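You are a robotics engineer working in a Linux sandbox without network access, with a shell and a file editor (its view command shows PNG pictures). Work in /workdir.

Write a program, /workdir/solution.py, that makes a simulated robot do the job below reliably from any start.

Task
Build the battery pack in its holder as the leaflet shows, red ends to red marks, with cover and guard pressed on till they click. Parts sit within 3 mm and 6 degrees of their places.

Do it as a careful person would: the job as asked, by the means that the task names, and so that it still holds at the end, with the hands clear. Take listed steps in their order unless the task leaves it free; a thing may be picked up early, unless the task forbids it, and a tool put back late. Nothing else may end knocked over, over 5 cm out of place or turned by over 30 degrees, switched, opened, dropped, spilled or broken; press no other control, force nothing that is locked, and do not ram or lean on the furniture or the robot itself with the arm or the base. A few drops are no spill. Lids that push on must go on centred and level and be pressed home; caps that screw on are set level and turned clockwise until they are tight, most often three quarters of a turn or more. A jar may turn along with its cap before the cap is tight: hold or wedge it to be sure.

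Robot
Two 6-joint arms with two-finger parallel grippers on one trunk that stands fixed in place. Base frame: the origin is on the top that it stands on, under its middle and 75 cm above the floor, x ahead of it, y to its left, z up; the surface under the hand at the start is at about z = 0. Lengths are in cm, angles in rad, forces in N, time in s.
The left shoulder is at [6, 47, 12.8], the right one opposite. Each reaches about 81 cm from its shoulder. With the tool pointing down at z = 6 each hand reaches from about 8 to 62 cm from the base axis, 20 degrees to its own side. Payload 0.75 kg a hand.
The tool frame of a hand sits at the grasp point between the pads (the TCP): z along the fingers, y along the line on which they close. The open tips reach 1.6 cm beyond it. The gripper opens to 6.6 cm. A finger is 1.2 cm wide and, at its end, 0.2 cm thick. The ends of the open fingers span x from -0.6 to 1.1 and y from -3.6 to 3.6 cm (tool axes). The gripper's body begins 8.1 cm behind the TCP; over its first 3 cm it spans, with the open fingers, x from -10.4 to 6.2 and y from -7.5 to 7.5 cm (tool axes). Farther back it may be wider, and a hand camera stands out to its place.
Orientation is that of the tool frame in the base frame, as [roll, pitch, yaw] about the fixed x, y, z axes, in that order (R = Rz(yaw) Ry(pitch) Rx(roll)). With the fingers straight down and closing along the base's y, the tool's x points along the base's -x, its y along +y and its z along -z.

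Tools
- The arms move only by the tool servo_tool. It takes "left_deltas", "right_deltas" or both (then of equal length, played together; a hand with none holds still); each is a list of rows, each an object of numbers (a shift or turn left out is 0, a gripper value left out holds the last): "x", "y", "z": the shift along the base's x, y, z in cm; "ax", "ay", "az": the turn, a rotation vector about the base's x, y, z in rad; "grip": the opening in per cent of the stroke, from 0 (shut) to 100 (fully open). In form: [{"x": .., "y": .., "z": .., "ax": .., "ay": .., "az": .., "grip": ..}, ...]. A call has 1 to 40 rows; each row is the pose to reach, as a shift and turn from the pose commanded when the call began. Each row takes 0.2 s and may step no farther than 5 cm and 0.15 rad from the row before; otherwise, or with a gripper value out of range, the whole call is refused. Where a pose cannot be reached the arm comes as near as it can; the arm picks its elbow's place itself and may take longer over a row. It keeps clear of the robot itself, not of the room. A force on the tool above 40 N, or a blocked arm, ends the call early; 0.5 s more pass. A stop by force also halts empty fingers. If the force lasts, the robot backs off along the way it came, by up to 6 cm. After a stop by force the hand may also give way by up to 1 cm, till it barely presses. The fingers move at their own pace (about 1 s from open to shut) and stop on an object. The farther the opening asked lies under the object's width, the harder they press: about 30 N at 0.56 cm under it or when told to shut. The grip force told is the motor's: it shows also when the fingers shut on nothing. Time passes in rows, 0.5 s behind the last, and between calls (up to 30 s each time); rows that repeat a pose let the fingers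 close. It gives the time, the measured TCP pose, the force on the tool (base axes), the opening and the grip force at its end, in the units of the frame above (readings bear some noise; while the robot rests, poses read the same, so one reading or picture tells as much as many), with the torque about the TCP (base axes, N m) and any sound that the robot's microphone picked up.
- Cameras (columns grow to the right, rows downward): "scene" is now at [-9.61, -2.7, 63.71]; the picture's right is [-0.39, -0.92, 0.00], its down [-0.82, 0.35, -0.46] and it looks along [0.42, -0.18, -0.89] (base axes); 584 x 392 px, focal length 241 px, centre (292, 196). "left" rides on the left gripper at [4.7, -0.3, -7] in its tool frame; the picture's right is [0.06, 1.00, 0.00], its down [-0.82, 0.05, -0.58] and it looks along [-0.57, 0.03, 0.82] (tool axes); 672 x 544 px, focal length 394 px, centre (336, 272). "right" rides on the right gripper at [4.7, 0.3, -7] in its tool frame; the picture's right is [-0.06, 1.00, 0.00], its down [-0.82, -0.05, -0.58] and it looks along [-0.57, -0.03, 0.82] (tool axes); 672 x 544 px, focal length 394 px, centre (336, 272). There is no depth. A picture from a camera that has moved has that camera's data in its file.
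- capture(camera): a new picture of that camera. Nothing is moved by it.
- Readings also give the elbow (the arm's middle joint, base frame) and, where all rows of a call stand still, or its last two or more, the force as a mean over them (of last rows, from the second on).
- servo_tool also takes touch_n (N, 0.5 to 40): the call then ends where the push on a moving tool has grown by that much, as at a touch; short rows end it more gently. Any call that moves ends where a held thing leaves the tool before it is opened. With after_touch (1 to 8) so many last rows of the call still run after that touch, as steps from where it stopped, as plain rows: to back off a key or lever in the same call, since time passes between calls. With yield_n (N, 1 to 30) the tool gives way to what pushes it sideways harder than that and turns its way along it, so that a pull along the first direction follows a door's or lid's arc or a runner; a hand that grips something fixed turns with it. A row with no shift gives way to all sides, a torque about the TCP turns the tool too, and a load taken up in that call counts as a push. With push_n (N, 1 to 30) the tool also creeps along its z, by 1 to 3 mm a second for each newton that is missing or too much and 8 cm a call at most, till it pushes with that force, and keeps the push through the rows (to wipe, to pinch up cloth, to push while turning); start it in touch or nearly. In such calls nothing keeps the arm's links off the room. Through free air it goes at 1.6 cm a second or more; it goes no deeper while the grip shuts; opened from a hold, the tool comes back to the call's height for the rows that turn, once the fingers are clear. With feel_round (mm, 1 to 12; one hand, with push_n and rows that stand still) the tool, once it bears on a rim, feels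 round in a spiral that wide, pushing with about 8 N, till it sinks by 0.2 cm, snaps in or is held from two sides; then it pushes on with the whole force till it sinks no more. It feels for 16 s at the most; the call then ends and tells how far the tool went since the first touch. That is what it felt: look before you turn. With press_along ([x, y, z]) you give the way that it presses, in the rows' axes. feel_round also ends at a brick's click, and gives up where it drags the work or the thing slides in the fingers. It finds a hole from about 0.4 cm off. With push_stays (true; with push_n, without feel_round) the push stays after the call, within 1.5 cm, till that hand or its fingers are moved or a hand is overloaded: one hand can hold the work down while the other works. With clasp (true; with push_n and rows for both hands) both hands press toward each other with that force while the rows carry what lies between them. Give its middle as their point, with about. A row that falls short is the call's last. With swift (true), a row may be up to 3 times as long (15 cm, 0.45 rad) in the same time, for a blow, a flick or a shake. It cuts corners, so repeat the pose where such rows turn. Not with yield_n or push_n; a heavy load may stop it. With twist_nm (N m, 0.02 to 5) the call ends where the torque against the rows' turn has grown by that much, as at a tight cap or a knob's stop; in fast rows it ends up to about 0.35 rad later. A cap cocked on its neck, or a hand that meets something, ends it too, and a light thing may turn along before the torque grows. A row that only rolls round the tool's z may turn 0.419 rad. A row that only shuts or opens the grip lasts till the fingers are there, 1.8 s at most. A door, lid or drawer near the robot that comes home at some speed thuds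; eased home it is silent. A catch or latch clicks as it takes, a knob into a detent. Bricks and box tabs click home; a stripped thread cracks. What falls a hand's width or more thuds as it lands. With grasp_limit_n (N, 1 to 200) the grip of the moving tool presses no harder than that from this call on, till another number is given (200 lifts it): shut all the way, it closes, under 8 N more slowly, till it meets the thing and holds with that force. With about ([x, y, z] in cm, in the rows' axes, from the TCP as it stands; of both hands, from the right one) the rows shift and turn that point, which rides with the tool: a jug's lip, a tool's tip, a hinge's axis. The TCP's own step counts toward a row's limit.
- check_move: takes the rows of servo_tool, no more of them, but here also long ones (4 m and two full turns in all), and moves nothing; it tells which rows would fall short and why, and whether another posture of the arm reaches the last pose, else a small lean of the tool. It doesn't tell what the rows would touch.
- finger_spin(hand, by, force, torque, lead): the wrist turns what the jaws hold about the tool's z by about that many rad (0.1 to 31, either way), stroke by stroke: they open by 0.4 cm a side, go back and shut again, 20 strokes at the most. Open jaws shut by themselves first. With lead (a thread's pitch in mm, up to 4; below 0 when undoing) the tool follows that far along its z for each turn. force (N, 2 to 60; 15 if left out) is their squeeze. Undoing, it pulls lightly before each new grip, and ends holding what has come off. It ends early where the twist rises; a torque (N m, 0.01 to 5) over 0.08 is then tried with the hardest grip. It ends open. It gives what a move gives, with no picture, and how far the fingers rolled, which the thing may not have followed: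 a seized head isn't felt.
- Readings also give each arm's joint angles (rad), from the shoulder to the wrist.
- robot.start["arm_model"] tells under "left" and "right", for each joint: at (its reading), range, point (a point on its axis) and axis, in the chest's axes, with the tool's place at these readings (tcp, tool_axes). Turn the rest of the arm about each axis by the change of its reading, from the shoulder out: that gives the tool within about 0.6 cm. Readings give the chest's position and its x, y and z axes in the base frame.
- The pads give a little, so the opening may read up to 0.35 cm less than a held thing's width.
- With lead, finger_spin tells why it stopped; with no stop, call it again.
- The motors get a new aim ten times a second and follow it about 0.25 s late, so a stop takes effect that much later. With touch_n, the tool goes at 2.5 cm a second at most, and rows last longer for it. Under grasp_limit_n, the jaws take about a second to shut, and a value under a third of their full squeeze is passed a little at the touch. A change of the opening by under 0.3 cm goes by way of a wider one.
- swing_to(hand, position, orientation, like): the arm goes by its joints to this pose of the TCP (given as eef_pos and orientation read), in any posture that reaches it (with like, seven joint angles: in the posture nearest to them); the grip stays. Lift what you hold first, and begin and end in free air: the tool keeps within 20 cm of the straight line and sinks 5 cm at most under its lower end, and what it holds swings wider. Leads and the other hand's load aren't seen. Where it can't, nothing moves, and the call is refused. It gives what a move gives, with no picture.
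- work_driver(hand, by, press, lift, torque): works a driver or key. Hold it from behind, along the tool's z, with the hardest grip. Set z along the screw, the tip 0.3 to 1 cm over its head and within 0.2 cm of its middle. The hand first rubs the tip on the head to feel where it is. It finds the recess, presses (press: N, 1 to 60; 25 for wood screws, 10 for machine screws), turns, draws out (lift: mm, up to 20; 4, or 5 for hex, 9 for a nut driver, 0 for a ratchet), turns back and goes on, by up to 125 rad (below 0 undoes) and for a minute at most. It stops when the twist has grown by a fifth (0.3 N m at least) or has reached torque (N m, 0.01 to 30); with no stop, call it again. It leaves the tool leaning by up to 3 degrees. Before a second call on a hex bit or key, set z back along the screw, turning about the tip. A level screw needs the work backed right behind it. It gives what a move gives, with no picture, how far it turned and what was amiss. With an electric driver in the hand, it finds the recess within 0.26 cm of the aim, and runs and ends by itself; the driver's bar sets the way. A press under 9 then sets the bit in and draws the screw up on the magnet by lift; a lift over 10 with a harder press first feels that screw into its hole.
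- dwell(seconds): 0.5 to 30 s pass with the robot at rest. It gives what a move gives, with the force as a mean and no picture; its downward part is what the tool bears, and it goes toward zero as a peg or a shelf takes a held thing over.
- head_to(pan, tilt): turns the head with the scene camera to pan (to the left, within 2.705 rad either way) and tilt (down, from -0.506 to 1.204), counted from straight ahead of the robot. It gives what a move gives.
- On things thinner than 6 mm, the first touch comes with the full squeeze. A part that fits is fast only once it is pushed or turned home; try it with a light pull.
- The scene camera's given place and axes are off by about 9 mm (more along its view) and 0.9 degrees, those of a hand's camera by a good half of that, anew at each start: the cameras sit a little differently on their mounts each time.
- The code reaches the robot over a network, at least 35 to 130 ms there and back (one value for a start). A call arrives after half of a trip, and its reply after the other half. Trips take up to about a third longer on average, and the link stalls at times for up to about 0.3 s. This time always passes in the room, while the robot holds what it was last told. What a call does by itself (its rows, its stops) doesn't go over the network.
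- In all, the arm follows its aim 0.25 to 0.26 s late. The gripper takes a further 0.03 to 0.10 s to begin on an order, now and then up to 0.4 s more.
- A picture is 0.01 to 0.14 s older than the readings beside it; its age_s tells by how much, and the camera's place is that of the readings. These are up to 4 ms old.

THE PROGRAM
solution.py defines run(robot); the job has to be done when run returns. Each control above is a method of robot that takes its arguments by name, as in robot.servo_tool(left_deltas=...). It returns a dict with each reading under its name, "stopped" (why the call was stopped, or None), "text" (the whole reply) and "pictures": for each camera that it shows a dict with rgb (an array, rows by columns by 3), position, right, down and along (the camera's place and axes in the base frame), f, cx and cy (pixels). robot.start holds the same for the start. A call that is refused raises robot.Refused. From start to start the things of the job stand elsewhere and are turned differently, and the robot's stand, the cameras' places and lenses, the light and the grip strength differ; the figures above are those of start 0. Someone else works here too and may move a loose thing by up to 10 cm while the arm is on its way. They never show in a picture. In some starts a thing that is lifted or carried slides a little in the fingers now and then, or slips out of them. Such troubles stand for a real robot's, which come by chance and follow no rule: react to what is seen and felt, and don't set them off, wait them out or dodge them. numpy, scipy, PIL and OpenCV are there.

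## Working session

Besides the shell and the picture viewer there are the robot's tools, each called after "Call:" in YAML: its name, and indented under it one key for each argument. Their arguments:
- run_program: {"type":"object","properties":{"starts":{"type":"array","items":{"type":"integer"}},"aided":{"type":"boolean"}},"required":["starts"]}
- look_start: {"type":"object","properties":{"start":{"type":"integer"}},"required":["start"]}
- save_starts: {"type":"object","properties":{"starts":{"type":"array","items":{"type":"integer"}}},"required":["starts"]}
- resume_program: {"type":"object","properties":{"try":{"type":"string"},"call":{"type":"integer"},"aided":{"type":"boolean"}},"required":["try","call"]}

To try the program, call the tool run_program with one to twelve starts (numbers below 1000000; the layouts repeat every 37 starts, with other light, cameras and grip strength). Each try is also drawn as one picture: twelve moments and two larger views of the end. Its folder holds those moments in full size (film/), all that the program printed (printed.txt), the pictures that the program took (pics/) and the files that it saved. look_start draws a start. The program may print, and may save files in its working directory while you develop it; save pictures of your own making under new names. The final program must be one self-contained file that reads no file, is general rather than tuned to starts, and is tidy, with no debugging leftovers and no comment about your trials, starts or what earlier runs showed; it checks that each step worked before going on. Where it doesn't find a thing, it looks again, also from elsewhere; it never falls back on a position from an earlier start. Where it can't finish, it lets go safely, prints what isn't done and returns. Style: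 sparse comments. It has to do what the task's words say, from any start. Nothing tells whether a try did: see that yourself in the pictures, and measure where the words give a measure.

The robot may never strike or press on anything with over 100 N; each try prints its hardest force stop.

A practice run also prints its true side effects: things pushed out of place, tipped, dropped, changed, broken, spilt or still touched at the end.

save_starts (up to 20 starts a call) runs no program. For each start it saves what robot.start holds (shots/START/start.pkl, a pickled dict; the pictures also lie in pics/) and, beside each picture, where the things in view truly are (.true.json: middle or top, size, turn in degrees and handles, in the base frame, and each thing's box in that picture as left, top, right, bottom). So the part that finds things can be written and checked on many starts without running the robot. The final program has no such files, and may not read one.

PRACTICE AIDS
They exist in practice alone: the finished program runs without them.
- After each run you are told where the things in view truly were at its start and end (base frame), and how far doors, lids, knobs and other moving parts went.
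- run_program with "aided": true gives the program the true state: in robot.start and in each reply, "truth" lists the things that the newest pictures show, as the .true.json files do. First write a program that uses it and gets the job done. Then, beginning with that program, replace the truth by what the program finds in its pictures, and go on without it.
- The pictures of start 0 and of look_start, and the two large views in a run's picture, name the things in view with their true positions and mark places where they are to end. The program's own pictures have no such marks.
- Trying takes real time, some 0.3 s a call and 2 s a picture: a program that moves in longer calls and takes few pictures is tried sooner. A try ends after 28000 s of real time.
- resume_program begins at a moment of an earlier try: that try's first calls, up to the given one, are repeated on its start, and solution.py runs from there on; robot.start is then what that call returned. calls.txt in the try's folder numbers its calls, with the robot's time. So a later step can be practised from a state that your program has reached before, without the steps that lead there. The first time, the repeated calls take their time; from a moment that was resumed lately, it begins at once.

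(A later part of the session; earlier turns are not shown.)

```bash
cd /workdir; cat src/e_arm.py
```

```text
# ---------------------------------------------------------------- arms

DOWN = turn(y=PI)
JOINT_LOW = np.array([-3.054, -1.815, 0.42, -3.054, 0.25, -3.054])
JOINT_HIGH = np.array([3.054, 1.221, 3.106, 3.054, 2.199, 3.054])
OPEN, TIP = 6.6, np.array([0.37, 0.0, 1.6])
SHOULDER_SLACK = 0.013
# Expected errors of the joints' zeros, the arm's foot, the fingers' place on the wrist and the case's x, y and yaw.
ERROR_SIGMA = np.r_[0.015, 0.015, 0.015, 0.05, 0.03, 0.03, [0.3] * 3, [0.009] * 3, [0.08] * 3, [0.004] * 3, 3.0, 3.0, 0.1]


class Trouble(Exception):
    pass


def joints_to_pose(q):
    return (turn(z=q[0]) @ turn(y=q[1]) @ shift(6, 0, 30) @ turn(y=q[2]) @ shift(z=30)
            @ turn(z=q[3]) @ turn(y=q[4]) @ turn(z=q[5]) @ shift(z=19.97))


def pose_to_joints(T):
    """Joint angles for a tool pose in the shoulder's frame; out of reach, the elbow comes out straight."""
    wrist, upper, offset = apply(T, [0, 0, -19.97]), np.hypot(6, 30), np.arctan2(6, 30)
    d, waist, slope = norm(wrist), np.arctan2(wrist[1], wrist[0]), np.arctan2(norm(wrist[:2]), wrist[2])
    first = slope - np.arccos(np.clip((upper ** 2 + d * d - 900) / (2 * upper * d), -1, 1))
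    second = slope + np.arccos(np.clip((900 + d * d - upper ** 2) / (60 * d), -1, 1))
    M = inv(turn(z=waist) @ turn(y=second)) @ T
    return np.array([waist, first - offset, second - first + offset,
                     np.arctan2(M[1, 2], M[0, 2]), np.arccos(np.clip(M[2, 2], -1, 1)), np.arctan2(M[2, 1], -M[2, 0])])


def between(A, B, share):
    return moved(A, gap(A, B) * share)


def raised(T, height):
    return shift(z=height) @ T


def line(A, B, step=2.5):
    v = gap(A, B)
    count = int(max(norm(v[:3]) / step, norm(v[3:]) / 0.11)) + 1
    return [between(A, B, (i + 1) / count) for i in range(count)]


def rows_to(start, targets, most_turn, opening=None):
    """Rows for up to 40 of the targets, as far as they stay within most_turn of start."""
    grip = {} if opening is None else {'grip': float(np.clip(opening / OPEN * 100, 0, 100))}
    rows, last = [], np.zeros(3)
    for T in targets[:40]:
        v = gap(start, T)
        last = min((v[3:], v[3:] - 2 * PI * unit(v[3:])), key=lambda w: norm(w - last))
        if norm(last) > most_turn:
            break
        rows.append(dict(zip(('x', 'y', 'z', 'ax', 'ay', 'az'), map(float, np.r_[v[:3], last])), **grip))
    return rows


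def hand_points(opening):
    """Points on the outside of the fingers, the gripper's body and its camera, in the tool frame."""
    h = np.array([0, 0.8, 1.6, 2.6, 4, 6, 8])
    fingers = [np.column_stack([x, side * np.minimum(opening / 2 + 0.2 + 0.44 * h, 7.5), 1.6 - h])
               for x in (-0.12 - 0.37 * h, 0.37 - 0.08 * h, 0.86 + 0.2 * h) for side in (-1, 1)]
    body = [(x, side * y, z) for side in (-1, 1)
            for x, y, z in ((-10.4, 3, -8.1), (-5, 7.5, -8.1), (3, 7.5, -8.1), (7.5, 2.2, -6.5), (3.5, 2.2, -6))]
    return np.vstack(fingers + [body])


class Link:
    """The robot with its latest readings, and a count of the clicks heard."""

    def __init__(self, robot):
        self.robot, self.reply, self.clicks = robot, robot.start, 0

    def servo(self, **arguments):
        self.reply = self.robot.servo_tool(**arguments)
        self.clicks += 'click' in self.reply['text'].lower()
        #D if self.reply['stopped'] or any(w in self.reply['text'].lower() for w in ('sound','click','thud','hear')): log('REPLY', self.reply['stopped'], [l for l in self.reply['text'].split('\n') if any(w in l.lower() for w in ('sound','click','thud','hear'))])
        return self.reply['stopped']

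    def picture(self, camera):
        return self.robot.capture(camera=camera)['pictures'][camera]


class Arm:
    """One arm. Poses are true ones: the readings corrected by what its camera has shown of the case."""

    def __init__(self, link, name):
        self.link, self.name = link, name
        self.shoulder = shift(6, 47 if name == 'left' else -47, 12.8)
        self.home = self.shoulder @ shift(19, 0, 2) @ DOWN
        self.errors, self.sightings, self.case_guess = np.zeros(len(ERROR_SIGMA)), [], np.eye(4)
        self.slack, self.load = 0.0, None
        view = View(link.reply['pictures'][name])
        self.table, self.finger_views = None, []
        self.mount = self.told_mount = inv(self.reading()) @ view.pose
        self.fit_fingers(view)

    def reading(self):
        T = shift(*self.link.reply[self.name + '_eef_pos'])
        T[:3, :3] = Rotation.from_euler('xyz', self.link.reply[self.name + '_orientation']).as_matrix()
        return T

    def opening(self):
        return self.link.reply[self.name + '_gripper_width']

    def force(self):
        return np.array(self.link.reply[self.name + '_wrist_force'])

    def joints(self):
        return pose_to_joints(inv(self.shoulder) @ self.reading())

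    def true_pose(self, q, e):
        return self.shoulder @ to_pose(e[6:12]) @ joints_to_pose(q + e[:6]) @ to_pose(e[12:18])

    def tool(self):
        return self.true_pose(self.joints(), self.errors)

    def case(self, e=None):
        return self.case_guess @ flat(*(self.errors if e is None else e)[18:])

    def aim(self, T):
        """The joint readings at which the tool is at T."""
        e = self.errors
        return pose_to_joints(inv(self.shoulder @ to_pose(e[6:12])) @ T @ inv(to_pose(e[12:18]))) - e[:6]

    def fit_fingers(self, view):
        """Finds where the camera really sits on the hand from the fingers' outlines."""
        self.finger_views.append((view, self.opening()))
        prior, fits = inv(self.told_mount), []
        for T in [inv(self.mount)] + [shift(z=z) @ prior for z in (-0.8, 0.8)]:
            for reach in (45, 30, 18, 9, 4, 2.5):
                edges = [FingerEdges(v, T, opening, reach) for v, opening in self.finger_views]
                T, _ = adjust(edges, T, prior, spread(0.5, 0.5, 0.5, 0.004, 0.004, 0.004), reach)
            fits.append((sum((e.weight * (np.abs(e.misses(T)) < 0.7)).sum() for e in edges), T))
        self.mount = inv(max(fits, key=lambda f: f[0])[1])
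        #D log(self.name, 'fingers', [int(f[0]) for f in fits], 'of', 140 * len(edges), to_vector(prior @ self.mount) * DEG)

    def look(self):
        view = View(self.link.picture(self.name), self.table)
        if self.table is None:
            self.table = view.table
        if self.load is None and len(self.finger_views) < 5:
            self.fit_fingers(copy.deepcopy(view))
        view.pose = self.tool() @ self.mount
        hide_fingers(view, inv(self.mount), self.opening())
        #D dev_view(self, view)
        return view

    def calibrate(self, view, found):
        """Takes in a sighting of the case and moves the view to where the camera then is."""
        scatter = np.linalg.inv(0.3 * found.told + 1e-3 * np.eye(6)) + np.linalg.inv(spread(*[0.05] * 3, *[0.003] * 3))
        self.sightings.append((self.joints(), inv(found.pose) @ view.pose, np.linalg.cholesky(np.linalg.inv(scatter)).T))
        recent = self.sightings[:4] + self.sightings[4:][-8:]

        def misses(e):
            return np.concatenate([e / ERROR_SIGMA] + [
                trust @ to_vector(seen @ inv(self.true_pose(q, e) @ self.mount) @ self.case(e)) for q, seen, trust in recent])

        for _ in range(3 if len(recent) < 5 else 1):
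            miss = misses(self.errors)
            slope = np.column_stack([misses(self.errors + 1e-6 * d) - miss for d in np.eye(len(ERROR_SIGMA))]) * 1e6
            self.errors = self.errors - np.linalg.lstsq(slope, miss, rcond=None)[0]
        view.pose = self.tool() @ self.mount
        #D log('  calib', self.name, 'chi', round(norm(misses(self.errors)), 1), 'local', to_vector(inv(self.case()) @ view.pose @ inv(self.sightings[-1][1])) * DEG, *(['dq', self.errors[:6] * 57.3, 'case', self.case()[:2, 3]] if len(recent) < 5 else []))
        return view.pose @ inv(self.sightings[-1][1])

    def strain(self, T):
        """How awkward the pose is for this arm: infinite if out of reach, large close to its own foot or the trunk."""
        q = self.aim(T)
        if np.any(q < JOINT_LOW + 0.05) or np.any(q > JOINT_HIGH - 0.07):
            return np.inf
        room = norm(apply(inv(self.shoulder) @ T, [0, 0, -5])[:2]) - 2 * min(1.0, abs(np.sin(q[5])) / 0.7)
        trunk = norm(apply(T, [(-9, 0, -9), (6, 0, -7), (0, 6, -8), (0, -6, -8)])[:, :2]).min()
        return (3 * max(0, 0.8 - q[2]) + 3 * max(0, abs(q[5]) - 2.75)
                + 0.3 * max(0, 16.5 - room) + 2 * max(0, 14.6 - room) + 0.4 * max(0, 7 - trunk))

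    def can(self, path):
        """Whether the robot finds the path in reach and clear of itself."""
        picks = np.unique(np.linspace(0, len(path) - 1, 40).round().astype(int))
        rows = rows_to(self.reading(), [self.shoulder @ joints_to_pose(self.aim(path[i])) for i in picks], 5.2)
        try:
            text = self.link.robot.check_move(**{self.name + '_deltas': rows})['text']
        except self.link.robot.Refused as refusal:
            #D log('CHECK refused', refusal)
            return False
        #D if 'fall short' in text: log('CHECK', len(rows), text[:60], '...', text[text.find('('):][:150])
        return 'fall short' not in text

    def move(self, path, opening=None):
        """Follows the path from where the tool is, taking up the shoulder's friction whenever it reverses."""
        start, turned, slack, targets = self.reading(), self.joints()[1], self.slack, []
        for T in path:
            q = self.aim(T)
            if abs(q[1] - turned) > 0.003:
                turned, slack = q[1], np.sign(q[1] - turned)
            q[1] += SHOULDER_SLACK * (slack - self.slack)
            targets += line(targets[-1] if targets else start, self.shoulder @ joints_to_pose(q), 4.8)
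        self.slack = slack
        targets.append(targets[-1])
        while targets:
            rows = rows_to(start, targets, 2.9, opening)
            if self.link.servo(**{self.name + '_deltas': rows}):
                self.slack = 0.0
                return False
            start, targets = targets[len(rows) - 1], targets[len(rows):]
        return True

    def grip(self, opening):
        self.link.servo(**{self.name + '_deltas': rows_to(DOWN, [DOWN] * 4, 1, opening)})

    def settle(self, T, within=0.1, tries=4):
        for _ in range(tries):
            v = gap(self.tool(), T)
            if norm(v[:3]) < within and norm(v[3:]) < 0.012 + 0.03 * within:
                break
            self.move(line(self.tool(), T))
        #D if within < 0.2: log('  settle', _, gap(self.tool(), T) * DEG)

    def creep(self, goal, way, limit, step=0.3, steer=True):
        """Goes to goal along the direction way in short steps till a force resists; gives the distance left."""
        free = None
        for _ in range(int(norm(gap(self.tool(), goal)[:3]) / step) + 9):
            here = self.tool()
            left = gap(here, goal)[:3] @ way
            if left < 0.05:
                break
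            ahead = shift(*(-way * max(0, left - step))) @ goal if steer else shift(*(way * min(left, step))) @ here
            if not self.move([ahead]):
                break
            push = -self.force() @ way
            free = min(push, 6.0) if free is None else free
            #D log('  creep', gap(self.tool(), goal) * DEG, 'F', self.force(), 'w', self.opening())
            if push - free > limit and gap(here, self.tool())[:3] @ way < 0.6 * min(left, step):
                break
        return gap(self.tool(), goal)[:3] @ way

    def sweep(self, A, B):
        """A straight path on which the tool turns the way that its wrist can."""
        ends = []
        for T in (A, B):
            q, axis = self.aim(T), np.cross([0, 0, -1], T[:3, 2])
            tilt = unit(axis) * np.arccos(np.clip(-T[2, 2], -1, 1))
            yaw = yaw_of(turn(*-tilt) @ T @ DOWN)
            ends.append(np.r_[T[:3, 3], tilt[:2], q[0] - q[5] + wrap(yaw - q[0] + q[5])])
        run = ends[1] - ends[0]
        count = int(max(norm(run[:3]) / 2.5, norm(run[3:]) / 0.1)) + 1
        return [shift(*v[:3]) @ turn(*v[3:5]) @ turn(z=v[5]) @ DOWN
                for v in ends[0] + np.outer(np.arange(1, count + 1) / count, run)]

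    def lowest(self, T):
        points = apply(T, hand_points(OPEN if self.load is None else self.opening()))
        if self.load is not None:
            points = np.vstack([points, apply(T @ self.load.held, self.load.kind.model.corners)])
        return points[:, 2].min()

    def above(self, T, floor):
        """T raised till hand and load are over floor, and drawn in or out as far as the reach demands."""
        high = raised(T, max(0.0, floor - self.lowest(T)))
        out = unit((T[:3, 3] - self.shoulder[:3, 3]) * [1, 1, 0])
        return min((shift(*(out * d)) @ high for d in (0, -1, -2, -3, 1.5, 3)),
                   key=lambda U: self.strain(U) + 0.7 * norm(U[:3, 3] - high[:3, 3]))

    def routes(self, start, goal, floor):
        """Paths to goal that cross above floor: the straight one, and some by way of open places."""
        A, B = self.above(start, floor), self.above(goal, floor)
        across = self.sweep(A, B)
        yield line(start, A) + across + line(B, goal)
        for (x, y), share in itertools.product(((22, 20), (18, 32), (26, 8)), (0.5, 0.0, 1.0)):
            via = across[int(share * (len(across) - 1))].copy()
            q = self.aim(via)
            via[:2, 3] = x, y * np.sign(self.shoulder[1, 3])
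            via = moved(via, np.r_[0, 0, 0, 0, 0, self.aim(via)[0] - q[0]])
            yield line(start, A) + self.sweep(A, via) + self.sweep(via, B) + line(B, goal)
```

```bash
cd /workdir; cat src/f_job.py; cat dev/hooks.py dev/build.py
```

```text
# ---------------------------------------------------------------- the job

Plan = namedtuple('Plan', 'cost arm pick hold width target final')
LYING = spread(1.0, 1.0, 0.5, 0.015, 0.015, 0.2)
TABLE_MIDDLE, TABLE_RADIUS = (22.0, 0.0), 58.0
MAP = shift(-20, -80)


class Part:
    """A loose part: its pose on the table or, once held, in the tool frame."""

    def __init__(self, kind, pose):
        self.kind, self.pose, self.held, self.width = kind, pose, None, None


def box_distance(model, pose, points):
    beyond = np.abs(apply(inv(pose), points) - model.middle) - model.half
    return norm(np.maximum(beyond, 0)) + np.minimum(beyond.max(1), 0)


def differs(kind, A, B, distance, angle):
    return norm(A[:3, 3] - B[:3, 3]) > distance or abs(wrap(yaw_of(inv(A) @ B), kind.period)) > angle


class Job:
    def __init__(self, robot):
        self.link = Link(robot)
        self.arms = [Arm(self.link, name) for name in ('left', 'right')]
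        self.case, self.pack, self.top = None, CASE.model, PIN_Z
        self.scene_error, self.leaflet_distance = np.eye(4), None
        self.loose, self.seated, self.red_sides = [], [], None

    # -------- getting about

    def clearance(self, points):
        """Distance on the table from the leaflets' feet, negative behind them."""
        x, y = np.clip(apply(inv(self.scene_error @ MAP), points)[:, :2], 0, 159).astype(int).T
        return self.leaflet_distance[y, x]

    def crowding(self, T, opening, but=None):
        """How closely the hand at T comes to leaflets and other parts."""
        points = apply(T, hand_points(opening))
        cost = 0.0
        if self.leaflet_distance is not None:
            cost += 0.6 * max(0, 3.5 - (self.clearance(points) + 0.25 * points[:, 2]).min())
        things = [(p.kind.model, p.pose) for p in self.loose if p is not but and norm(p.pose[:3, 3] - T[:3, 3]) < 22]
        for model, pose in things:
            cost += 1.5 * max(0, 0.7 - box_distance(model, pose, points).min())
        if self.case is not None:
            for model, pose in ((CASE_BULK, self.case), (HOLDER_BULK, self.case)):
                cost += 1.5 * max(0, 0.7 - box_distance(model, pose, points).min())
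        return cost

    def floor(self):
        return max(self.top, COVER_HEIGHT) + 1.2

    def route(self, arm, goal, then=()):
        routes = []
        for path in arm.routes(arm.tool(), goal, self.floor()):
            cost = max(min(arm.strain(T), 50) + self.crowding(T, 4.0) for T in path[::2] + path[-1:])
            if cost < 1 and not routes and arm.can(path + list(then)):
                return path
            routes.append((cost + 0.02 * len(path), path))
        routes.sort(key=lambda r: r[0])
        return next((path for cost, path in routes[:4] if cost < 50 and arm.can(path + list(then))), None)

    def travel(self, arm, goal, opening=None):
        for other in self.arms:
            if other is not arm and goal is not arm.home:
                self.park(other)
        for _ in range(3):
            path = self.route(arm, goal)
            if path is None:
                return False
            if arm.move(path, opening):
                arm.settle(goal, 0.5, 2)
                return True
        return False

    def park(self, arm):
        if norm(arm.tool()[:3, 3] - arm.home[:3, 3]) > 4 and not self.travel(arm, arm.home):
            raise Trouble(f'the {arm.name} arm finds no way back')

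    def view_from(self, arm, grasp, opening=OPEN):
        """Goes to where the camera shows what the hand would hold at grasp."""
        out = unit((grasp[:3, 3] - arm.shoulder[:3, 3]) * [1, 1, 0])
        options = [(abs(x - 2) * 0.15 + abs(z - 7) * 0.2 + abs(d) * 0.25, shift(*(out * d)) @ raised(grasp @ shift(x=x), z))
                   for x in (2, 0, -2) for z in (7, 5.5) for d in (0, -2, 2, 4)]
        options = sorted(((cost + arm.strain(T) + self.crowding(T, opening), T) for cost, T in options), key=lambda o: o[0])
        return any(self.travel(arm, T, opening) for cost, T in options[:5] if cost < 50)

    # -------- finding things

    def overview(self, pan=0.0):
        for arm in self.arms:
            self.park(arm)
        self.link.robot.head_to(pan=pan, tilt=1.08)
        view = View(self.link.picture('scene'))
        view.pose = self.scene_error @ view.pose
        #D dev_view(None, view)
        return view

    def map_leaflets(self, view):
        strange = (norm(unit(view.relative) - unit(np.ones(3))) > 0.04).astype(np.float32)
        strange = view.from_above(strange, MAP, 1.0, 160, 1.0)
        strange[:, :48] = 0
        mask = cv2.dilate((cv2.blur(strange, (7, 25)) > 0.9).astype(np.uint8), np.ones((25, 7), np.uint8))
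        self.leaflet_distance = cv2.distanceTransform(1 - mask, cv2.DIST_L2, 3) - cv2.distanceTransform(mask, cv2.DIST_L2, 3)

    def candidates(self, view, kind, centre=TABLE_MIDDLE, radius=TABLE_RADIUS, base=None):
        base = (CRADLE_Z if kind is CELL else 0.0) if base is None else base
        poses = spot(view, kind, centre, radius, base, 0.35 if radius > 20 else 0.2)
        return [p for p in poses if self.clearance(p[None, :3, 3])[0] > 1]

    def on_holder(self, pose):
        return bool(np.all(np.abs(apply(inv(self.case), pose[:3, 3])[:2]) < HOLDER_BULK.half[:2] + 0.5))

    def list_parts(self, view, kind, count):
        poses = [p for p in self.candidates(view, kind) if not self.on_holder(p)][:count]
        self.loose = [p for p in self.loose if p.kind is not kind] + [Part(kind, p) for p in poses]

    def find_case(self):
        for pan in (0.0, 0.4, -0.4):
            view = self.overview(pan)
            self.map_leaflets(view)
            poses = self.candidates(view, CASE)
            if poses:
                self.case = poses[0]
                return view
        raise Trouble('the lower case is not to be seen')

    def survey(self, arm):
        """Looks at the case from several sides to learn the arm's errors."""
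        arm.case_guess = self.case
        waist = np.arctan2(*(self.case[:2, 3] - arm.shoulder[:2, 3])[::-1])
        for spin, back, aside, far in ((-0.3, 0.15, 0, 11), (-1.7, 0.45, 0.1, 9), (1.2, 0.15, 0.3, 9), (2.4, 0.25, -0.3, 9),
                                       (0.4, 0.3, 0, 14), (-1.0, 0.3, -0.2, 12), (1.7, 0.3, 0, 12)):
            if len(arm.sightings) >= 4:
                return
            T = shift(*apply(arm.case(), [0, 0, 2.5])) @ turn(z=waist) @ turn(aside, -back) @ turn(z=spin) @ DOWN @ shift(z=-far)
            if not self.travel(arm, T, OPEN - 0.7 * (len(arm.sightings) % 3)):
                continue
            view = arm.look()
            starts = [arm.case()] if arm.sightings else []
            for _ in range(2):
                fits = [fit(view, self.pack, p, spread(2, 2, 2, 0.1, 0.1, 0.1), reaches=(30, 20, 12, 7, 4, 2.5)) for p in starts]
                #D for f in fits: dev_fit('survey', view, self.pack, f)
                good = [f for f in fits if f.quality > 0.55]
                if good:
                    arm.calibrate(view, max(good, key=lambda f: f.quality))
                    self.read_marks(view, arm.case())
                    break
                starts = [raised(p, z) for z in (0, -1.2, 1.2) for p in spot(view, CASE, self.case[:2, 3], 12, z, 0.25)[:1]]
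        if len(arm.sightings) < 3:
            raise Trouble(f'the {arm.name} hand does not see the case')

    def read_marks(self, view, case):
        """Adds what this view shows of each slot's red mark to the votes for its side."""
        red = view.likeness()[RED]
        for side in (-1, 1):
            for dy in (-0.35, 0.35):
                uv = view.project(apply(case, [(side * (MARK_X - 0.35), y + dy, 2.06) for y in SLOTS]))
                self.red_votes += side * view.sees(uv) * (view.sample(red, uv[None])[0] > 0.6)

    def begin(self):
        view = self.find_case()
        seen = self.case
        self.red_votes = np.zeros(5)
        for arm in self.arms[::-1]:
            self.survey(arm)
            self.case = arm.case()
        if not np.all(self.red_votes):
            raise Trouble('the red marks are not to be seen')
        self.solids = CASE.model.solids + [disc(side * MARK_X, y, 0.7, (2.0, 2.06), RED) for y, side in zip(SLOTS, np.sign(self.red_votes))]
        self.pack = Model(self.solids)
        self.scene_error = shift(*(self.case[:3, 3] - seen[:3, 3]))
        view.pose = self.scene_error @ view.pose
        for kind, count in ((CELL, 5), (CLAMP, 1), (BOARD, 1), (COVER, 1), (GUARD, 1)):
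            self.list_parts(view, kind, count)
        #D log('votes', self.red_votes, 'parts', [(p.kind.name, p.pose[:2, 3].round(1)) for p in self.loose])

    def locate(self, arm, part, radius):
        """Measures a loose part with the hand's camera; with a radius it is sought that far round."""
        view, kind, others = arm.look(), part.kind, [(self.pack, arm.case())]
        starts = [part.pose]
        if radius:
            poses = self.candidates(view, kind, part.pose[:2, 3], radius, part.pose[2, 3])
            poses = [p for p in poses if self.on_holder(part.pose) or not self.on_holder(p)]
            starts = sorted(poses, key=lambda p: norm(p[:3, 3] - part.pose[:3, 3]))[:3]
        for start in starts:
            fits = [fit(view, kind.model, start @ turn(z=yaw), LYING, others, (18, 10, 6, 3.5, 2.5) if radius else (10, 6, 3.5, 2.5))
                    for yaw in ((0, PI / 2) if kind is GUARD and radius else (0,))]
            best = max(fits, key=lambda f: f.quality)
            #D dev_fit('locate ' + kind.name, view, kind.model, best, others, part.pose)
            if best.quality > 0.55:
                if kind is CELL and radius:
                    step = shift(*(best.pose[:3, 3] - part.pose[:3, 3]))
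                    for other in self.loose:
                        if other.kind is CELL and other is not part and norm(step[:3, 3]) < 2:
                            other.pose = step @ other.pose
                part.pose = best.pose
                return True
        return False

    def watch(self, arm):
        """Measures the held part in the fingers and the case under it; gives the case's pose, or None without the part."""
        view, part, case = arm.look(), arm.load, arm.case()
        tool, kind = arm.tool(), part.kind
        axes = np.zeros((6, 6))
        axes[:3, :3] = axes[3:, 3:] = part.held[:3, :3]
        stiffness = axes.T @ spread(0.6, 0.06, 0.5, 0.012, 0.2, 0.012) @ axes
        best = None
        for slide in ((0, 0, 0), (0, 0.4, 0), (0.5, 0, 0), (-0.5, 0, 0), (0, 0, 0.15), (0, 0, -0.15), (0, 0.8, 0), (1, 0, 0), (-1, 0, 0)):
            start = tool @ shift(slide[0], 0, slide[1]) @ shift(*TIP) @ turn(y=slide[2]) @ shift(*-TIP) @ part.held
            found = fit(view, kind.model, start, stiffness, [(self.pack, case)], (14, 8, 4, 2.5), tool @ part.held)
            best = found if best is None or found.quality > best.quality else best
            if best.quality > 0.75:
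                break
        #D dev_fit('held ' + kind.name, view, kind.model, best, [(self.pack, case)], tool @ part.held)
        if best.quality < 0.4:
            return None
        part.held = inv(tool) @ best.pose
        return self.see_case(arm, view, [(kind.model, best.pose)])

    def see_case(self, arm, view, others=()):
        found = fit(view, self.pack, arm.case(), spread(0.2, 0.2, 0.2, 0.008, 0.008, 0.008), others, (10, 6, 3.5, 2.5))
        #D dev_fit('case', view, self.pack, found, others, arm.case())
        return arm.calibrate(view, found) if found.quality > 0.5 and found.count > 40 else arm.case()

    # -------- taking a part

    def grasps(self, kind):
        """Ways to hold a part: cost, tool pose in the part's frame, width, offset from the middle and lean."""
        for (side, width), flip, offset, lean in itertools.product(
                enumerate(kind.widths), (0, PI), kind.offsets, (0, 0.15, -0.15, 0.3, -0.3, 0.45, -0.45, 0.6, -0.6)):
            hold = (turn(z=flip + (1 - side) * PI / 2) @ shift(offset, 0, kind.tip + 0.45 * abs(np.sin(lean)))
                    @ turn(y=lean) @ DOWN @ shift(*-TIP))
            yield 1.5 * abs(lean) + 4 * lean ** 2 + 0.3 * abs(offset) + 0.05 * (offset > 0), hold, width, offset, lean

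    def plans(self, arm, part, targets, final):
        kind = part.kind
        skews = ([(2.5 * abs(a), turn(y=a)) for a in (0, 0.2, -0.2, 0.35, -0.35, 0.5, -0.5)] if kind is CELL else
                 [(6 * abs(a), turn(z=a)) for a in (0, 0.2, -0.2, 0.4, -0.4)])
        by_post = final and kind is CELL and abs(targets[0][1, 3]) > 1.5 * PITCH
        for cost, hold, width, offset, lean in self.grasps(kind):
            if by_post and (abs(offset) < 2 or offset * lean < 0):
                continue
            if final and (abs(lean) > 0.5 or kind is GUARD and offset):
                continue
            ends = [(max(arm.strain(T), arm.strain(raised(T, 4.5)) - 0.3), target)
                    for target in targets for T in [arm.case() @ target @ hold]]
            strain, target = min(ends, key=lambda e: e[0])
            if strain == np.inf:
                continue
            for extra, skew in skews:
                T = part.pose @ skew @ hold
                total = cost + extra + strain + arm.strain(T)
                if total < 20:
                    total += self.crowding(T, width + 1.2, part) + 0.04 * norm(gap(arm.tool(), T)[3:])
                    yield Plan(total, arm, skew @ hold, hold, width, target, final)

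    def free_spot(self, arm, part):
        """Poses, in the case's frame, at which the arm can set the part down to grip it anew."""
        side = np.sign(arm.shoulder[1, 3])
        points = np.array([(x, side * y, 0) for x in range(14, 37, 2) for y in range(12, 42, 2)], float)
        things = [(p.kind.model, p.pose) for p in self.loose if p is not part] + [(HOLDER_BULK, self.case)]
        room = np.min([box_distance(*thing, points) for thing in things]
                      + [self.clearance(points) - 4, norm(points[:, :2] - arm.shoulder[:2, 3]) - 15], axis=0)
        x, y, _ = points[room.argmax()]
        return [inv(arm.case()) @ flat(x, y, yaw, 0.9 * (part.kind is CELL)) for yaw in np.arange(4) * PI / 2]

    def choose(self, part, seats):
        plans = [plan for arm in self.arms for plan in self.plans(arm, part, seats, True)]
        if min([p.cost for p in plans], default=99) > 2.5:
            plans += [plan._replace(cost=plan.cost + 2.5) for arm in self.arms
                      for plan in self.plans(arm, part, self.free_spot(arm, part), False)]
        for plan in sorted(plans, key=lambda p: p.cost)[:60]:
            arm, T = plan.arm, part.pose @ plan.pick
            for other in self.arms:
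                if other is not arm:
                    self.park(other)
            path = next(arm.routes(arm.tool(), T @ shift(z=-3), self.floor()))
            if arm.can(path + [T]) or plan.cost < 1.5 and self.route(arm, T @ shift(z=-3), [T]):
                #D log('plan', part.kind.name, arm.name, round(plan.cost, 2), 'pick', to_vector(plan.pick), 'width', plan.width, plan.final)
                return plan
        return None

    def fetch(self, part, seats):
        """Picks the part up; gives the plan by which it is held, or None if it has to be sought again."""
        kind, measured = part.kind, False
        for _ in range(6):
            plan = self.choose(part, seats)
            if plan is None and measured:
                raise Trouble(f'the {kind.name} lies where no hand can grip it')
            if plan is None or not measured:
                arm = plan.arm if plan else min(self.arms, key=lambda a: norm(a.home[:2, 3] - part.pose[:2, 3]))
                grasp = part.pose @ plan.pick if plan else shift(*part.pose[:3, 3]) @ turn(z=arm.aim(part.pose)[0]) @ DOWN
                if not (self.view_from(arm, grasp) and self.locate(arm, part, 13)):
                    return None
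                measured = arm
                continue
            arm, before = plan.arm, part.pose
            opening = plan.width + (1.0 if kind is CELL else 1.6 + 4 * norm(gap(plan.pick, plan.hold)[3:]))
            back = shift(z=-(kind.model.high[:, 2].max() - kind.tip + 1.0))
            if arm is not measured or not self.reach(arm, part.pose @ plan.pick @ back, opening + 1.0):
                measured = False
                continue
            if not self.locate(arm, part, 0) or differs(kind, before, part.pose, 0.8, 0.1):
                measured = False
                continue
            if self.grasp(arm, part, plan, back, opening):
                return plan
            measured = False
        return None

    def reach(self, arm, goal, opening):
        """Goes the short way to a goal close by, or else round by a safe height."""
        v = gap(arm.tool(), goal)
        if norm(v[:2]) < 5 and norm(v[3:]) < 0.5:
            path = line(arm.tool(), between(arm.tool(), raised(goal, -v[2] * 0.3), 1.0)) + [goal]
            if arm.can(path) and arm.move(path, opening):
                arm.settle(goal, 0.25, 2)
                return True
        return self.travel(arm, goal, opening)

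    def grasp(self, arm, part, plan, back, opening):
        goal = part.pose @ plan.pick
        arm.move([goal @ back], opening)
        arm.settle(goal @ back, 0.15, 2)
        left = arm.creep(goal, goal[:3, 2], 7, 0.6)
        if left < 0.35:
            arm.grip(0)
        #D log('grasp', part.kind.name, 'left', round(left, 2), 'width', arm.opening(), gap(arm.tool(), goal) * DEG)
        if left >= 0.35 or not -0.45 < arm.opening() - plan.width < 0.2:
            arm.grip(opening)
            arm.move(line(arm.tool(), goal @ back))
            return False
        x, _, z, _, pitch, _ = to_vector(inv(arm.tool()) @ goal)
        part.held, part.width = shift(x, 0, z) @ turn(y=pitch) @ inv(plan.hold), plan.width
        arm.load = part
        self.loose.remove(part)
        arm.move(line(arm.tool(), raised(arm.tool(), 2.5), 0.9))
        return True

    # -------- putting it in

    def holding(self, arm):
        return arm.opening() > arm.load.width - 0.5

    def hover(self, arm, pose, height):
        """Brings the held part to pose, in the case's frame, from height above; gives the case's pose or None."""
        for lift in (height, 0):
            case = self.watch(arm) if self.holding(arm) else None
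            if case is None:
                return None
            goal = case @ pose @ inv(arm.load.held)
            if lift:
                arm.settle(raised(goal, min(lift, max(0.0, (arm.tool() - goal)[2, 3]))), 0.3, 1)
                arm.creep(goal, -case[:3, 2], 8, 0.5)
            else:
                arm.settle(goal, 0.07)
        return case

    def let_go(self, arm, spare):
        part = arm.load
        part.pose, arm.load = arm.tool() @ part.held, None
        arm.grip(part.width + spare)
        here = arm.tool()
        arm.move(line(here, raised(here, 2.8), 0.7))

    def lay_cell(self, arm, seat):
        """Dips one end into the slot, slides it against the wall, levels the cell and lets it drop the last bit."""
        end = np.sign((inv(arm.case() @ seat) @ arm.shoulder)[1, 3])

        def pose(along, height, tilt):
            return seat @ shift(0, end * along, height) @ turn(x=-end * tilt)

        if not self.travel(arm, arm.case() @ pose(-0.25, 3.6, 0.1) @ inv(arm.load.held)):
            return False
        case = self.hover(arm, pose(-0.25, 1.55, 0.1), 2.0)
        if case is None:
            return False
        to_tool, down = inv(arm.load.held), -case[:3, 2]
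        arm.creep(case @ pose(-0.25, 0.8, 0.1) @ to_tool, down, 6)
        for along in (0.0, 0.2):
            arm.move([case @ pose(along, 0.78, 0.1) @ to_tool])
            #D log('  slide', to_vector(inv(case @ seat) @ arm.tool() @ arm.load.held) * DEG, arm.force())
        for height, tilt in ((0.66, 0.05), (0.52, 0.0)):
            arm.move([case @ pose(0.1, height, tilt) @ to_tool])
            #D log('  level', to_vector(inv(case @ seat) @ arm.tool() @ arm.load.held) * DEG, arm.force())
        #D dev_peek(self, arm, seat)
        self.let_go(arm, 0.35)
        return True

    def push_on(self, arm, seat, entry, force):
        """Lowers the held part over its guides, which begin entry above the seat, trying again where it catches."""
        kind = arm.load.kind
        if not self.travel(arm, arm.case() @ raised(seat, entry + 1.8) @ inv(arm.load.held)):
            return False
        for dx, dy in ((0, 0), (0, 0), (0.12, 0), (-0.12, 0), (0, 0.12), (0, -0.12)):
            case = self.hover(arm, shift(dx, dy, entry + 0.45) @ seat, 1.5)
            if case is None:
                return False
            to_tool, down = inv(arm.load.held), -case[:3, 2]
            arm.creep(case @ shift(dx, dy, entry - 0.1) @ seat @ to_tool, down, 6, 0.25)
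            arm.creep(case @ raised(seat, -0.6) @ to_tool, down, force, 0.25, steer=False)
            height = (inv(case @ seat) @ arm.tool() @ arm.load.held)[2, 3]
            #D log('pushed', kind.name, to_vector(inv(case @ seat) @ arm.tool() @ arm.load.held) * DEG, arm.force(), 'clicks', self.link.clicks)
            #D dev_peek(self, arm, seat)
            if height < 0.5 * entry:
                break
            arm.move(line(arm.tool(), case @ raised(seat, entry + 1.4) @ to_tool, 0.7))
        self.let_go(arm, 1.2)
        return True

    def set_down(self, arm, target):
        goal = arm.case() @ target @ inv(arm.load.held)
        if not self.travel(arm, raised(goal, 1.5)) or not self.holding(arm):
            return False
        arm.creep(raised(goal, -0.8), np.array([0, 0, -1.0]), 5)
        self.let_go(arm, 1.2)
        return True

    def inspect(self, arm, part, seat, grasp):
        """Whether the part sits in its seat; if not, its pose is updated where it can be seen."""
        self.view_from(arm, grasp)
        view, kind = arm.look(), part.kind
        case = self.see_case(arm, view, [(kind.model, arm.case() @ seat)])
        fits = [fit(view, kind.model, case @ seat @ shift(z=z) @ turn(x=tilt), spread(0.3, 0.3, 0.5, 0.1, 0.02, 0.05), [(self.pack, case)])
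                for z, tilt in ((0, 0), (0.45, 0.13), (0.45, -0.13), (0.9, 0))]
        best = max(fits, key=lambda f: f.quality)
        #D dev_fit('inspect ' + kind.name, view, kind.model, best, [(self.pack, case)], case @ seat)
        error = to_vector(inv(case @ seat) @ best.pose)
        if best.quality > 0.45:
            part.pose = best.pose
        return best.quality > 0.45 and norm(error[:2]) < 0.3 and abs(error[2]) < 0.25 and norm(error[3:]) < 0.06

    def add_to_pack(self, kind, seat):
        for low, high, paint, bevel, axis, edges in kind.model.solids:
            corners = apply(seat, [low, high])
            axis = axis if axis < 0 else int(np.abs(seat[:3, axis]).argmax())
            self.solids.append((corners.min(0), corners.max(0), paint, bevel, axis, edges and kind is COVER))
        self.pack = Model(self.solids)
        self.top = self.pack.high[:, 2].max()

    def fit_part(self, kind, seat, count=1):
        """Fetches a part of this kind, of which count are still loose, and puts it in its seat."""
        seats = [seat @ turn(z=yaw) for yaw in np.arange(0, 6, kind.period)]
        for attempt in range(8):
            parts = [p for p in self.loose if p.kind is kind]
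            plan = None
            if parts:
                part = max(parts, key=lambda p: min(norm(p.pose[:2, 3] - arm.shoulder[:2, 3]) for arm in self.arms))
                plan = self.fetch(part, seats)
            if plan is None:
                self.list_parts(self.overview((0.0, 0.4, -0.4)[attempt % 3]), kind, count)
                continue
            arm = plan.arm
            if not plan.final:
                done = self.set_down(arm, plan.target)
            elif kind is CELL:
                done = self.lay_cell(arm, plan.target)
            else:
                done = self.push_on(arm, plan.target, *GUIDES[kind.name])
            if not done:
                raise Trouble(f'lost the {kind.name}')
            if plan.final and self.inspect(arm, part, plan.target, arm.case() @ plan.target @ plan.hold):
                self.add_to_pack(kind, plan.target)
                #D dev_done(self, kind)
                return
            self.loose.append(part)
            #D if plan.final: self.loose.remove(part); self.add_to_pack(kind, plan.target); log('FAILED', kind.name); return
        raise Trouble(f'the {kind.name} could not be put in')

    def build(self):
        self.begin()
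        for done, slot in enumerate((0, 4, 1, 3, 2)):
            self.fit_part(CELL, flat(0, SLOTS[slot], -np.sign(self.red_votes[slot]) * PI / 2, CELL_Z), 5 - done)
        for kind, height in ((CLAMP, POST_Z), (BOARD, 4.75), (COVER, FLANGE_Z), (GUARD, 6.1)):
            self.fit_part(kind, shift(z=height))
        for arm in self.arms:
            self.park(arm)


GUIDES = {'clamp': (1.45, 8), 'board': (0.55, 8), 'cover': (1.3, 25), 'guard': (1.3, 25)}
COVER_HEIGHT = 5.6
CASE_BULK, HOLDER_BULK = Model([box(3.9, 7.1, (0, 2.3), BLACK)]), Model([box(5.54, 10.29, (0, 1.6), WOOD)])


def run(robot):
    job = Job(robot)
    #D dev_start(job)
    try:
        job.build()
    except Trouble as trouble:
        print('Not finished:', trouble)


import pickle as _pk, time as _time
from PIL import Image as _Image
np.set_printoptions(linewidth=200, suppress=True, precision=2)
DEG = np.array([1, 1, 1, 57.3, 57.3, 57.3])
_S = {'n': 0, 'job': None, 'k': 0}


def log(*a):
    j = _S['job']
    print(f"{j.link.reply['time'] if j else 0:6.1f}", *a)


def dev_start(job):
    _S['job'] = job


def dev_view(arm, view):
    _S['n'] += 1
    view.n = _S['n']
    view.arm = arm
    _pk.dump(dict(rgb=np.clip(view.relative * view.table, 0, 255).astype('u1'), raw=_S.get('raw'), pose=view.pose, table=view.table, blind=np.packbits(view.blind),
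                  name=arm and arm.name, mount=arm and arm.mount, case=arm and arm.case(), opening=arm and arm.opening(),
                  held=arm and arm.load and arm.load.held, solids=_S['job'].pack.solids) if False else
             dict(raw=_S.get('raw'), pose=view.pose, table=view.table, name=arm and arm.name, mount=arm and arm.mount, case=arm and arm.case(), opening=arm and arm.opening(),
                  held=arm and arm.load and arm.load.held, solids=_S['job'].pack.solids), open(f"v{view.n:03d}.pk", 'wb'))


_picture = Link.picture


def _pic(self, camera):
    p = _picture(self, camera)
    _S['raw'] = dict(p)
    return p


Link.picture = _pic


def dev_fit(what, view, model, found, others=(), ref=None):
    _S['k'] += 1
    e = Edges(view, model, found.pose, others, 2.5)
    im = (255 * np.clip(view.relative * view.table / 255, 0, 1) ** 0.7).astype('u1')
    T = inv(view.pose) @ found.pose
    if len(e.points):
        for q, m, w in zip(view.pixels(apply(T, e.points)), e.misses(T), e.weight):
            cv2.circle(im, tuple(int(x) for x in np.round(q)), 1, (0, 255, 0) if w > 0 and abs(m) < 1.2 else (0, 60, 255), -1)
    name = f"f{view.n:03d}_{_S['k']:03d}_{what.replace(' ', '_')}.jpg"
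    _Image.fromarray(im[::-1, ::-1]).save(name, quality=88)
    log(f'{what} q={found.quality:.2f} n={found.count}', name[:8], 'at', found.pose[:3, 3], 'd', None if ref is None else to_vector(inv(ref) @ found.pose) * DEG)


def dev_peek(job, arm, seat):
    view = arm.look()
    part = arm.load
    case = fit(view, job.pack, arm.case(), spread(0.2, 0.2, 0.2, 0.008, 0.008, 0.008), [(part.kind.model, arm.tool() @ part.held)], (10, 6, 3.5, 2.5)).pose
    f = fit(view, part.kind.model, arm.tool() @ part.held, spread(.3, .3, .3, .1, .02, .05), [(job.pack, case)])
    dev_fit('peek ' + part.kind.name, view, part.kind.model, f, [(job.pack, case)], case @ seat)


def dev_done(job, kind):
    log('DONE', kind.name)
import sys,glob,re
dev='final' not in sys.argv
s=''.join(open(f).read() for f in sorted(glob.glob('/workdir/src/*.py')))
if dev:
    s=re.sub(r'(?m)^(\s*)#D ',r'\1',s)+open('/workdir/dev/hooks.py').read()
    for f in sys.argv[1:]: s+='\n'+open(f).read()
else:
    s=re.sub(r'(?m)^\s*#D .*\n','',s)
compile(s,'solution.py','exec')
open('/workdir/solution.py','w').write(s)
print(len(s.split('\n')),'lines')
```

```bash
cd /workdir; grep -n -v "creep\|calib\|^ *[0-9.]* case q\|survey" runs/012_start1/printed.txt | cut -c1-170 | sed -n 55,260p
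```

```text
139: 250.4   level [ 0.12  0.17  0.55 -2.84  0.24  0.43] [-0.1  7.  -2.9]
140: 251.4   level [ 0.08  0.15  0.86  0.03 -0.13 -0.74] [-2.8 12.1 -1.3]
141: 251.4 peek cell q=0.81 n=87 f026_037 at [26.78 -6.45  3.67] d [ 0.    0.12  0.7  -2.45 -0.56 -0.6 ]
144: 259.0 inspect cell q=0.91 n=112 f027_039 at [26.91 -6.53  3.15] d [ 0.04 -0.01  0.21 -3.76  0.06  0.67]
145: 259.0 FAILED cell
146: 259.0 plan cell left 0.01 pick [ 0.    0.37  1.2  -2.22  2.22  0.  ] width 1.8 True
147: 265.7 locate cell q=0.83 n=124 f028_040 at [23.56 28.86  1.6 ] d [ 0.22 -0.07 -0.07 -0.16  0.02 -0.06]
148: 265.7 plan cell left 0.0 pick [ 0.    0.37  1.2  -2.22  2.22  0.  ] width 1.8 True
149: 268.3 locate cell q=0.84 n=123 f029_041 at [23.57 28.85  1.63] d [-0.01 -0.    0.03 -0.57  0.04  0.1 ]
150: 269.7   settle 0 [-0.05 -0.03  0.05 -0.19 -0.05  0.1 ]
155: 275.5 grasp cell left 0.01 width 1.69 [ 0.06  0.03  0.09  0.05 -0.05  0.22]
156: 283.2 held cell q=0.76 n=98 f030_042 at [27.15 -2.03  6.29] d [-0.02 -0.04  0.03  1.05  0.04 -0.17]
166: 291.7 held cell q=0.79 n=95 f031_044 at [27.19 -2.1   4.39] d [ 0.02 -0.09  0.15 -2.24 -0.01  0.44]
169: 294.6   settle 2 [ 0.01 -0.   -0.03 -0.05  0.14  0.02]
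173: 298.9   slide [-0.02 -0.24  0.77 -5.75 -0.2   0.4 ] [ 3.  -7.1  0.5]
174: 299.9   slide [ 0.07  0.1   0.55 -5.81 -0.06  0.02] [  5.1 -11.    0.8]
175: 300.9   level [ 0.18  0.13  0.87 -3.48 -0.01  0.16] [-2.2  9.  -1.9]
176: 301.9   level [ 0.05  0.07  0.54 -0.02  0.01 -0.18] [-2.2 10.9 -1.1]
177: 301.9 peek cell q=0.71 n=100 f032_046 at [26.82 -2.16  3.4 ] d [ 0.01  0.06  0.47  3.24  0.33 -0.41]
180: 309.6 inspect cell q=0.90 n=115 f033_048 at [27.01 -2.06  3.23] d [-0.   -0.07  0.29 -3.33 -0.    0.2 ]
181: 309.6 FAILED cell
182: 309.6 plan cell left 0.01 pick [ 0.    0.37  1.2  -2.22  2.22  0.  ] width 1.8 True
183: 316.9 locate cell q=0.81 n=122 f034_049 at [22.93 33.42  1.55] d [-0.3   0.02 -0.04 -0.17  0.02 -0.02]
184: 316.9 plan cell left 0.0 pick [ 0.    0.37  1.2  -2.22  2.22  0.  ] width 1.8 True
185: 319.4 locate cell q=0.86 n=123 f035_050 at [22.99 33.41  1.63] d [-0.01 -0.05  0.07 -0.55  0.03  0.15]
186: 320.7   settle 0 [ 0.09  0.05 -0.03  0.14  0.12  0.09]
191: 326.5 grasp cell left 0.03 width 1.69 [-0.02  0.07  0.   -0.06  0.28  0.03]
192: 338.6 held cell q=0.85 n=89 f036_051 at [27.18 -4.39  6.59] d [ 0.02  0.    0.04  1.52 -0.03  0.48]
201: 346.7 held cell q=0.79 n=93 f037_053 at [27.08 -4.14  4.11] d [ 0.   -0.   -0.   -0.11 -0.03 -0.09]
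204: 351.5   settle 3 [ 0.04  0.05  0.07 -0.02 -0.03  0.17]
211: 358.8   slide [ 0.06  0.16  0.78  5.7  -0.2   0.09] [-0.3  3.1  1.3]
212: 359.8   slide [ 0.14 -0.14  0.72  5.92 -0.01  0.15] [ 5.  -9.8  0.1]
213: 360.9   level [-0.22 -0.13  0.72  3.25  0.05  0.12] [-2.9 10.9 -1.4]
214: 361.9   level [-0.04 -0.05  0.47  0.07 -0.01 -0.24] [-3.3 11.  -2. ]
215: 361.9 peek cell q=0.80 n=97 f038_055 at [26.75 -4.19  3.57] d [-0.04 -0.16  0.64 -2.97 -0.1  -0.59]
218: 368.6 inspect cell q=0.83 n=122 f039_057 at [26.62 -4.19  3.18] d [-0.02 -0.28  0.23 -3.27 -0.02  0.16]
219: 368.6 DONE cell
220: 368.6 plan clamp left 0.04 pick [-0.   -0.37  1.8   2.22  2.22 -0.  ] width 2.4 True
221: 376.1 locate clamp q=0.97 n=144 f040_058 at [34.42 35.17 -0.02] d [-0.27  1.03 -0.02 -0.19 -0.05  3.72]
222: 376.1 plan clamp left 0.0 pick [-0.   -0.37  1.8   2.22  2.22 -0.  ] width 2.4 True
223: 378.7 locate clamp q=0.97 n=137 f041_059 at [34.42 35.15 -0.01] d [-0.02  0.02  0.01  0.09 -0.02 -0.04]
224: 380.0   settle 0 [ 0.02  0.03  0.05  0.15 -0.23  0.07]
229: 386.0 grasp clamp left -0.03 width 2.27 [-0.06  0.01  0.05  0.04 -0.05  0.11]
230: 396.6 held clamp q=0.94 n=109 f042_060 at [26.84 -4.42  6.9 ] d [ 0.   -0.08 -0.23  0.32  0.06  0.23]
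240: 404.7 held clamp q=0.97 n=111 f043_062 at [26.86 -4.34  5.66] d [-0.    0.01  0.    0.02  0.01  0.  ]
243: 409.6   settle 3 [ 0.05 -0.08  0.11 -0.39 -0.    0.01]
256: 422.2 pushed clamp [ 0.04 -0.12  0.22 -0.8  -0.27  0.34] [ 3.6 -7.3 13. ] clicks 0
257: 422.2 peek clamp q=0.95 n=112 f044_064 at [26.86 -4.41  4.06] d [ 0.02 -0.17  0.25 -2.24 -0.33  0.21]
260: 429.0 inspect clamp q=0.97 n=149 f045_066 at [26.9  -4.38  4.06] d [ 0.02 -0.14  0.2  -1.82  0.46  0.08]
261: 429.0 DONE clamp
262: 436.8 plan board right 0.04 pick [-0.   -0.37  2.15  2.22  2.22 -0.  ] width 1.58 True
263: 443.2 locate board q=0.94 n=364 f046_067 at [40.7  -2.63  0.02] d [ 1.29 -0.53  0.02 -0.2  -0.05  4.13]
264: 443.2 plan board right 0.0 pick [-0.   -0.37  2.15  2.22  2.22 -0.  ] width 1.58 True
265: 447.9 locate board q=0.90 n=302 f047_068 at [40.7  -2.54 -0.05] d [ 0.05 -0.07 -0.06  0.27  0.02  0.02]
266: 451.3   settle 1 [-0.04 -0.02 -0.26 -0.19  0.18  0.26]
272: 458.8 grasp board left -0.05 width 1.48 [ 0.07 -0.02  0.16  0.1  -0.22 -0.14]
273: 468.5 held board q=0.79 n=173 f048_069 at [26.32 -3.43  7.24] d [-0.    0.03  0.04 -0.03  0.57 -0.29]
280: 473.7 held board q=0.84 n=174 f049_071 at [26.32 -3.46  5.75] d [ 0.   -0.   -0.01 -0.15  0.2   0.01]
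283: 473.7   settle 0 [ 0.02  0.03  0.02  0.27 -0.46  0.01]
292: 482.8 pushed board [ 0.02  0.14  0.22  0.41 -0.4  -0.09] [ 1.  -1.6 16. ] clicks 0
293: 482.8 peek board q=0.78 n=177 f050_073 at [26.37 -3.33  5.01] d [ 0.02  0.05  0.29 -2.68  0.52 -0.37]
296: 489.0 inspect board q=0.89 n=336 f051_075 at [26.   -3.39  5.06] d [-0.43 -0.04  0.27 -2.23  0.36 -3.23]
297: 489.0 FAILED board
298: 489.0 plan cover right 0.03 pick [-0.37  0.    5.75 -3.14  0.    0.  ] width 3.16 True
299: 495.8 locate cover q=0.55 n=250 f052_076 at [ 23.73 -28.61   0.01] d [ 0.84 -1.04  0.01  0.27 -0.17  3.24]
300: 495.8 plan cover right 0.0 pick [-0.37  0.    5.75 -3.14  0.    0.  ] width 3.16 True
301: 498.1 locate cover q=0.85 n=195 f053_077 at [ 23.77 -28.65  -0.04] d [-0.06  0.01 -0.06 -0.08  0.17  0.11]
302: 499.4   settle 0 [-0.04  0.03  0.06  0.08 -0.07 -0.1 ]
307: 505.4 grasp cover left -0.01 width 3.11 [-0.01  0.    0.03  0.47 -0.02  0.17]
308: 519.5 held cover q=0.92 n=125 f054_078 at [26.39 -3.3   4.84] d [ 0.    0.04 -0.02  0.55 -0.16 -0.26]
314: 524.5 held cover q=0.83 n=125 f055_080 at [26.41 -3.34  3.6 ] d [-0.    0.   -0.    0.01  0.01 -0.  ]
316: 524.5   settle 0 [ 0.01 -0.02 -0.02  0.03  0.02  0.03]
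325: 534.8 REPLY None ['heard: snap']
333: 541.0 pushed cover [ 0.13  0.17  0.04  1.22 -0.52 -0.02] [-2.3 -6.9 27.7] clicks 0
334: 541.0 peek cover q=0.67 n=127 f056_082 at [26.54 -3.29  1.91] d [ 0.1   0.08  0.07  0.02 -0.4  -0.21]
337: 547.5 inspect cover q=0.68 n=285 f057_084 at [26.36 -3.36  1.92] d [-0.05 -0.06  0.08  0.18  1.42  0.48]
338: 547.5 DONE cover
339: 547.5 plan guard right 0.04 pick [ 0.    0.37  1.9  -2.22  2.22  0.  ] width 3.3 True
340: 555.9 locate guard q=0.80 n=211 f058_085 at [ 26.41 -41.55  -0.23] d [ 0.79  0.56 -0.23  0.28 -0.73 88.23]
341: 555.9 plan guard right 0.0 pick [0.37 0.   1.9  0.   3.14 0.  ] width 3.9 True
342: 558.3 locate guard q=0.74 n=211 f059_086 at [ 26.42 -41.54  -0.22] d [ 0.   -0.01  0.   -0.57 -2.35 -0.68]
343: 559.6   settle 0 [-0.03 -0.08  0.04 -0.11  0.05  0.08]
348: 565.5 grasp guard left 0.01 width 3.8 [-0.05 -0.02  0.04 -0.13 -0.03 -0.01]
349: 574.0 held guard q=0.74 n=166 f060_087 at [26.64 -3.17  8.88] d [-0.01 -0.   -0.1  -0.09  3.1  -0.1 ]
355: 579.8 held guard q=0.74 n=164 f061_089 at [26.41 -3.33  7.94] d [ 0.    0.   -0.    0.03 -0.12  0.03]
358: 579.8   settle 0 [-0.01 -0.02 -0.01 -0.05 -0.09 -0.1 ]
366: 589.7 REPLY None ['heard: snap']
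377: 599.1 pushed guard [ 0.25  0.1  -0.12  1.39 -1.1  -0.25] [-2.7 -6.5 33. ] clicks 0
378: 599.1 peek guard q=0.70 n=164 f062_091 at [26.64 -3.25  6.09] d [ 0.19  0.09 -0.16  0.19  0.02 -0.18]
381: 606.5 inspect guard q=0.89 n=211 f063_093 at [26.65 -3.35  5.9 ] d [ 0.25 -0.01 -0.27 -1.87 -3.03 -1.02]
382: 606.5 FAILED guard
```

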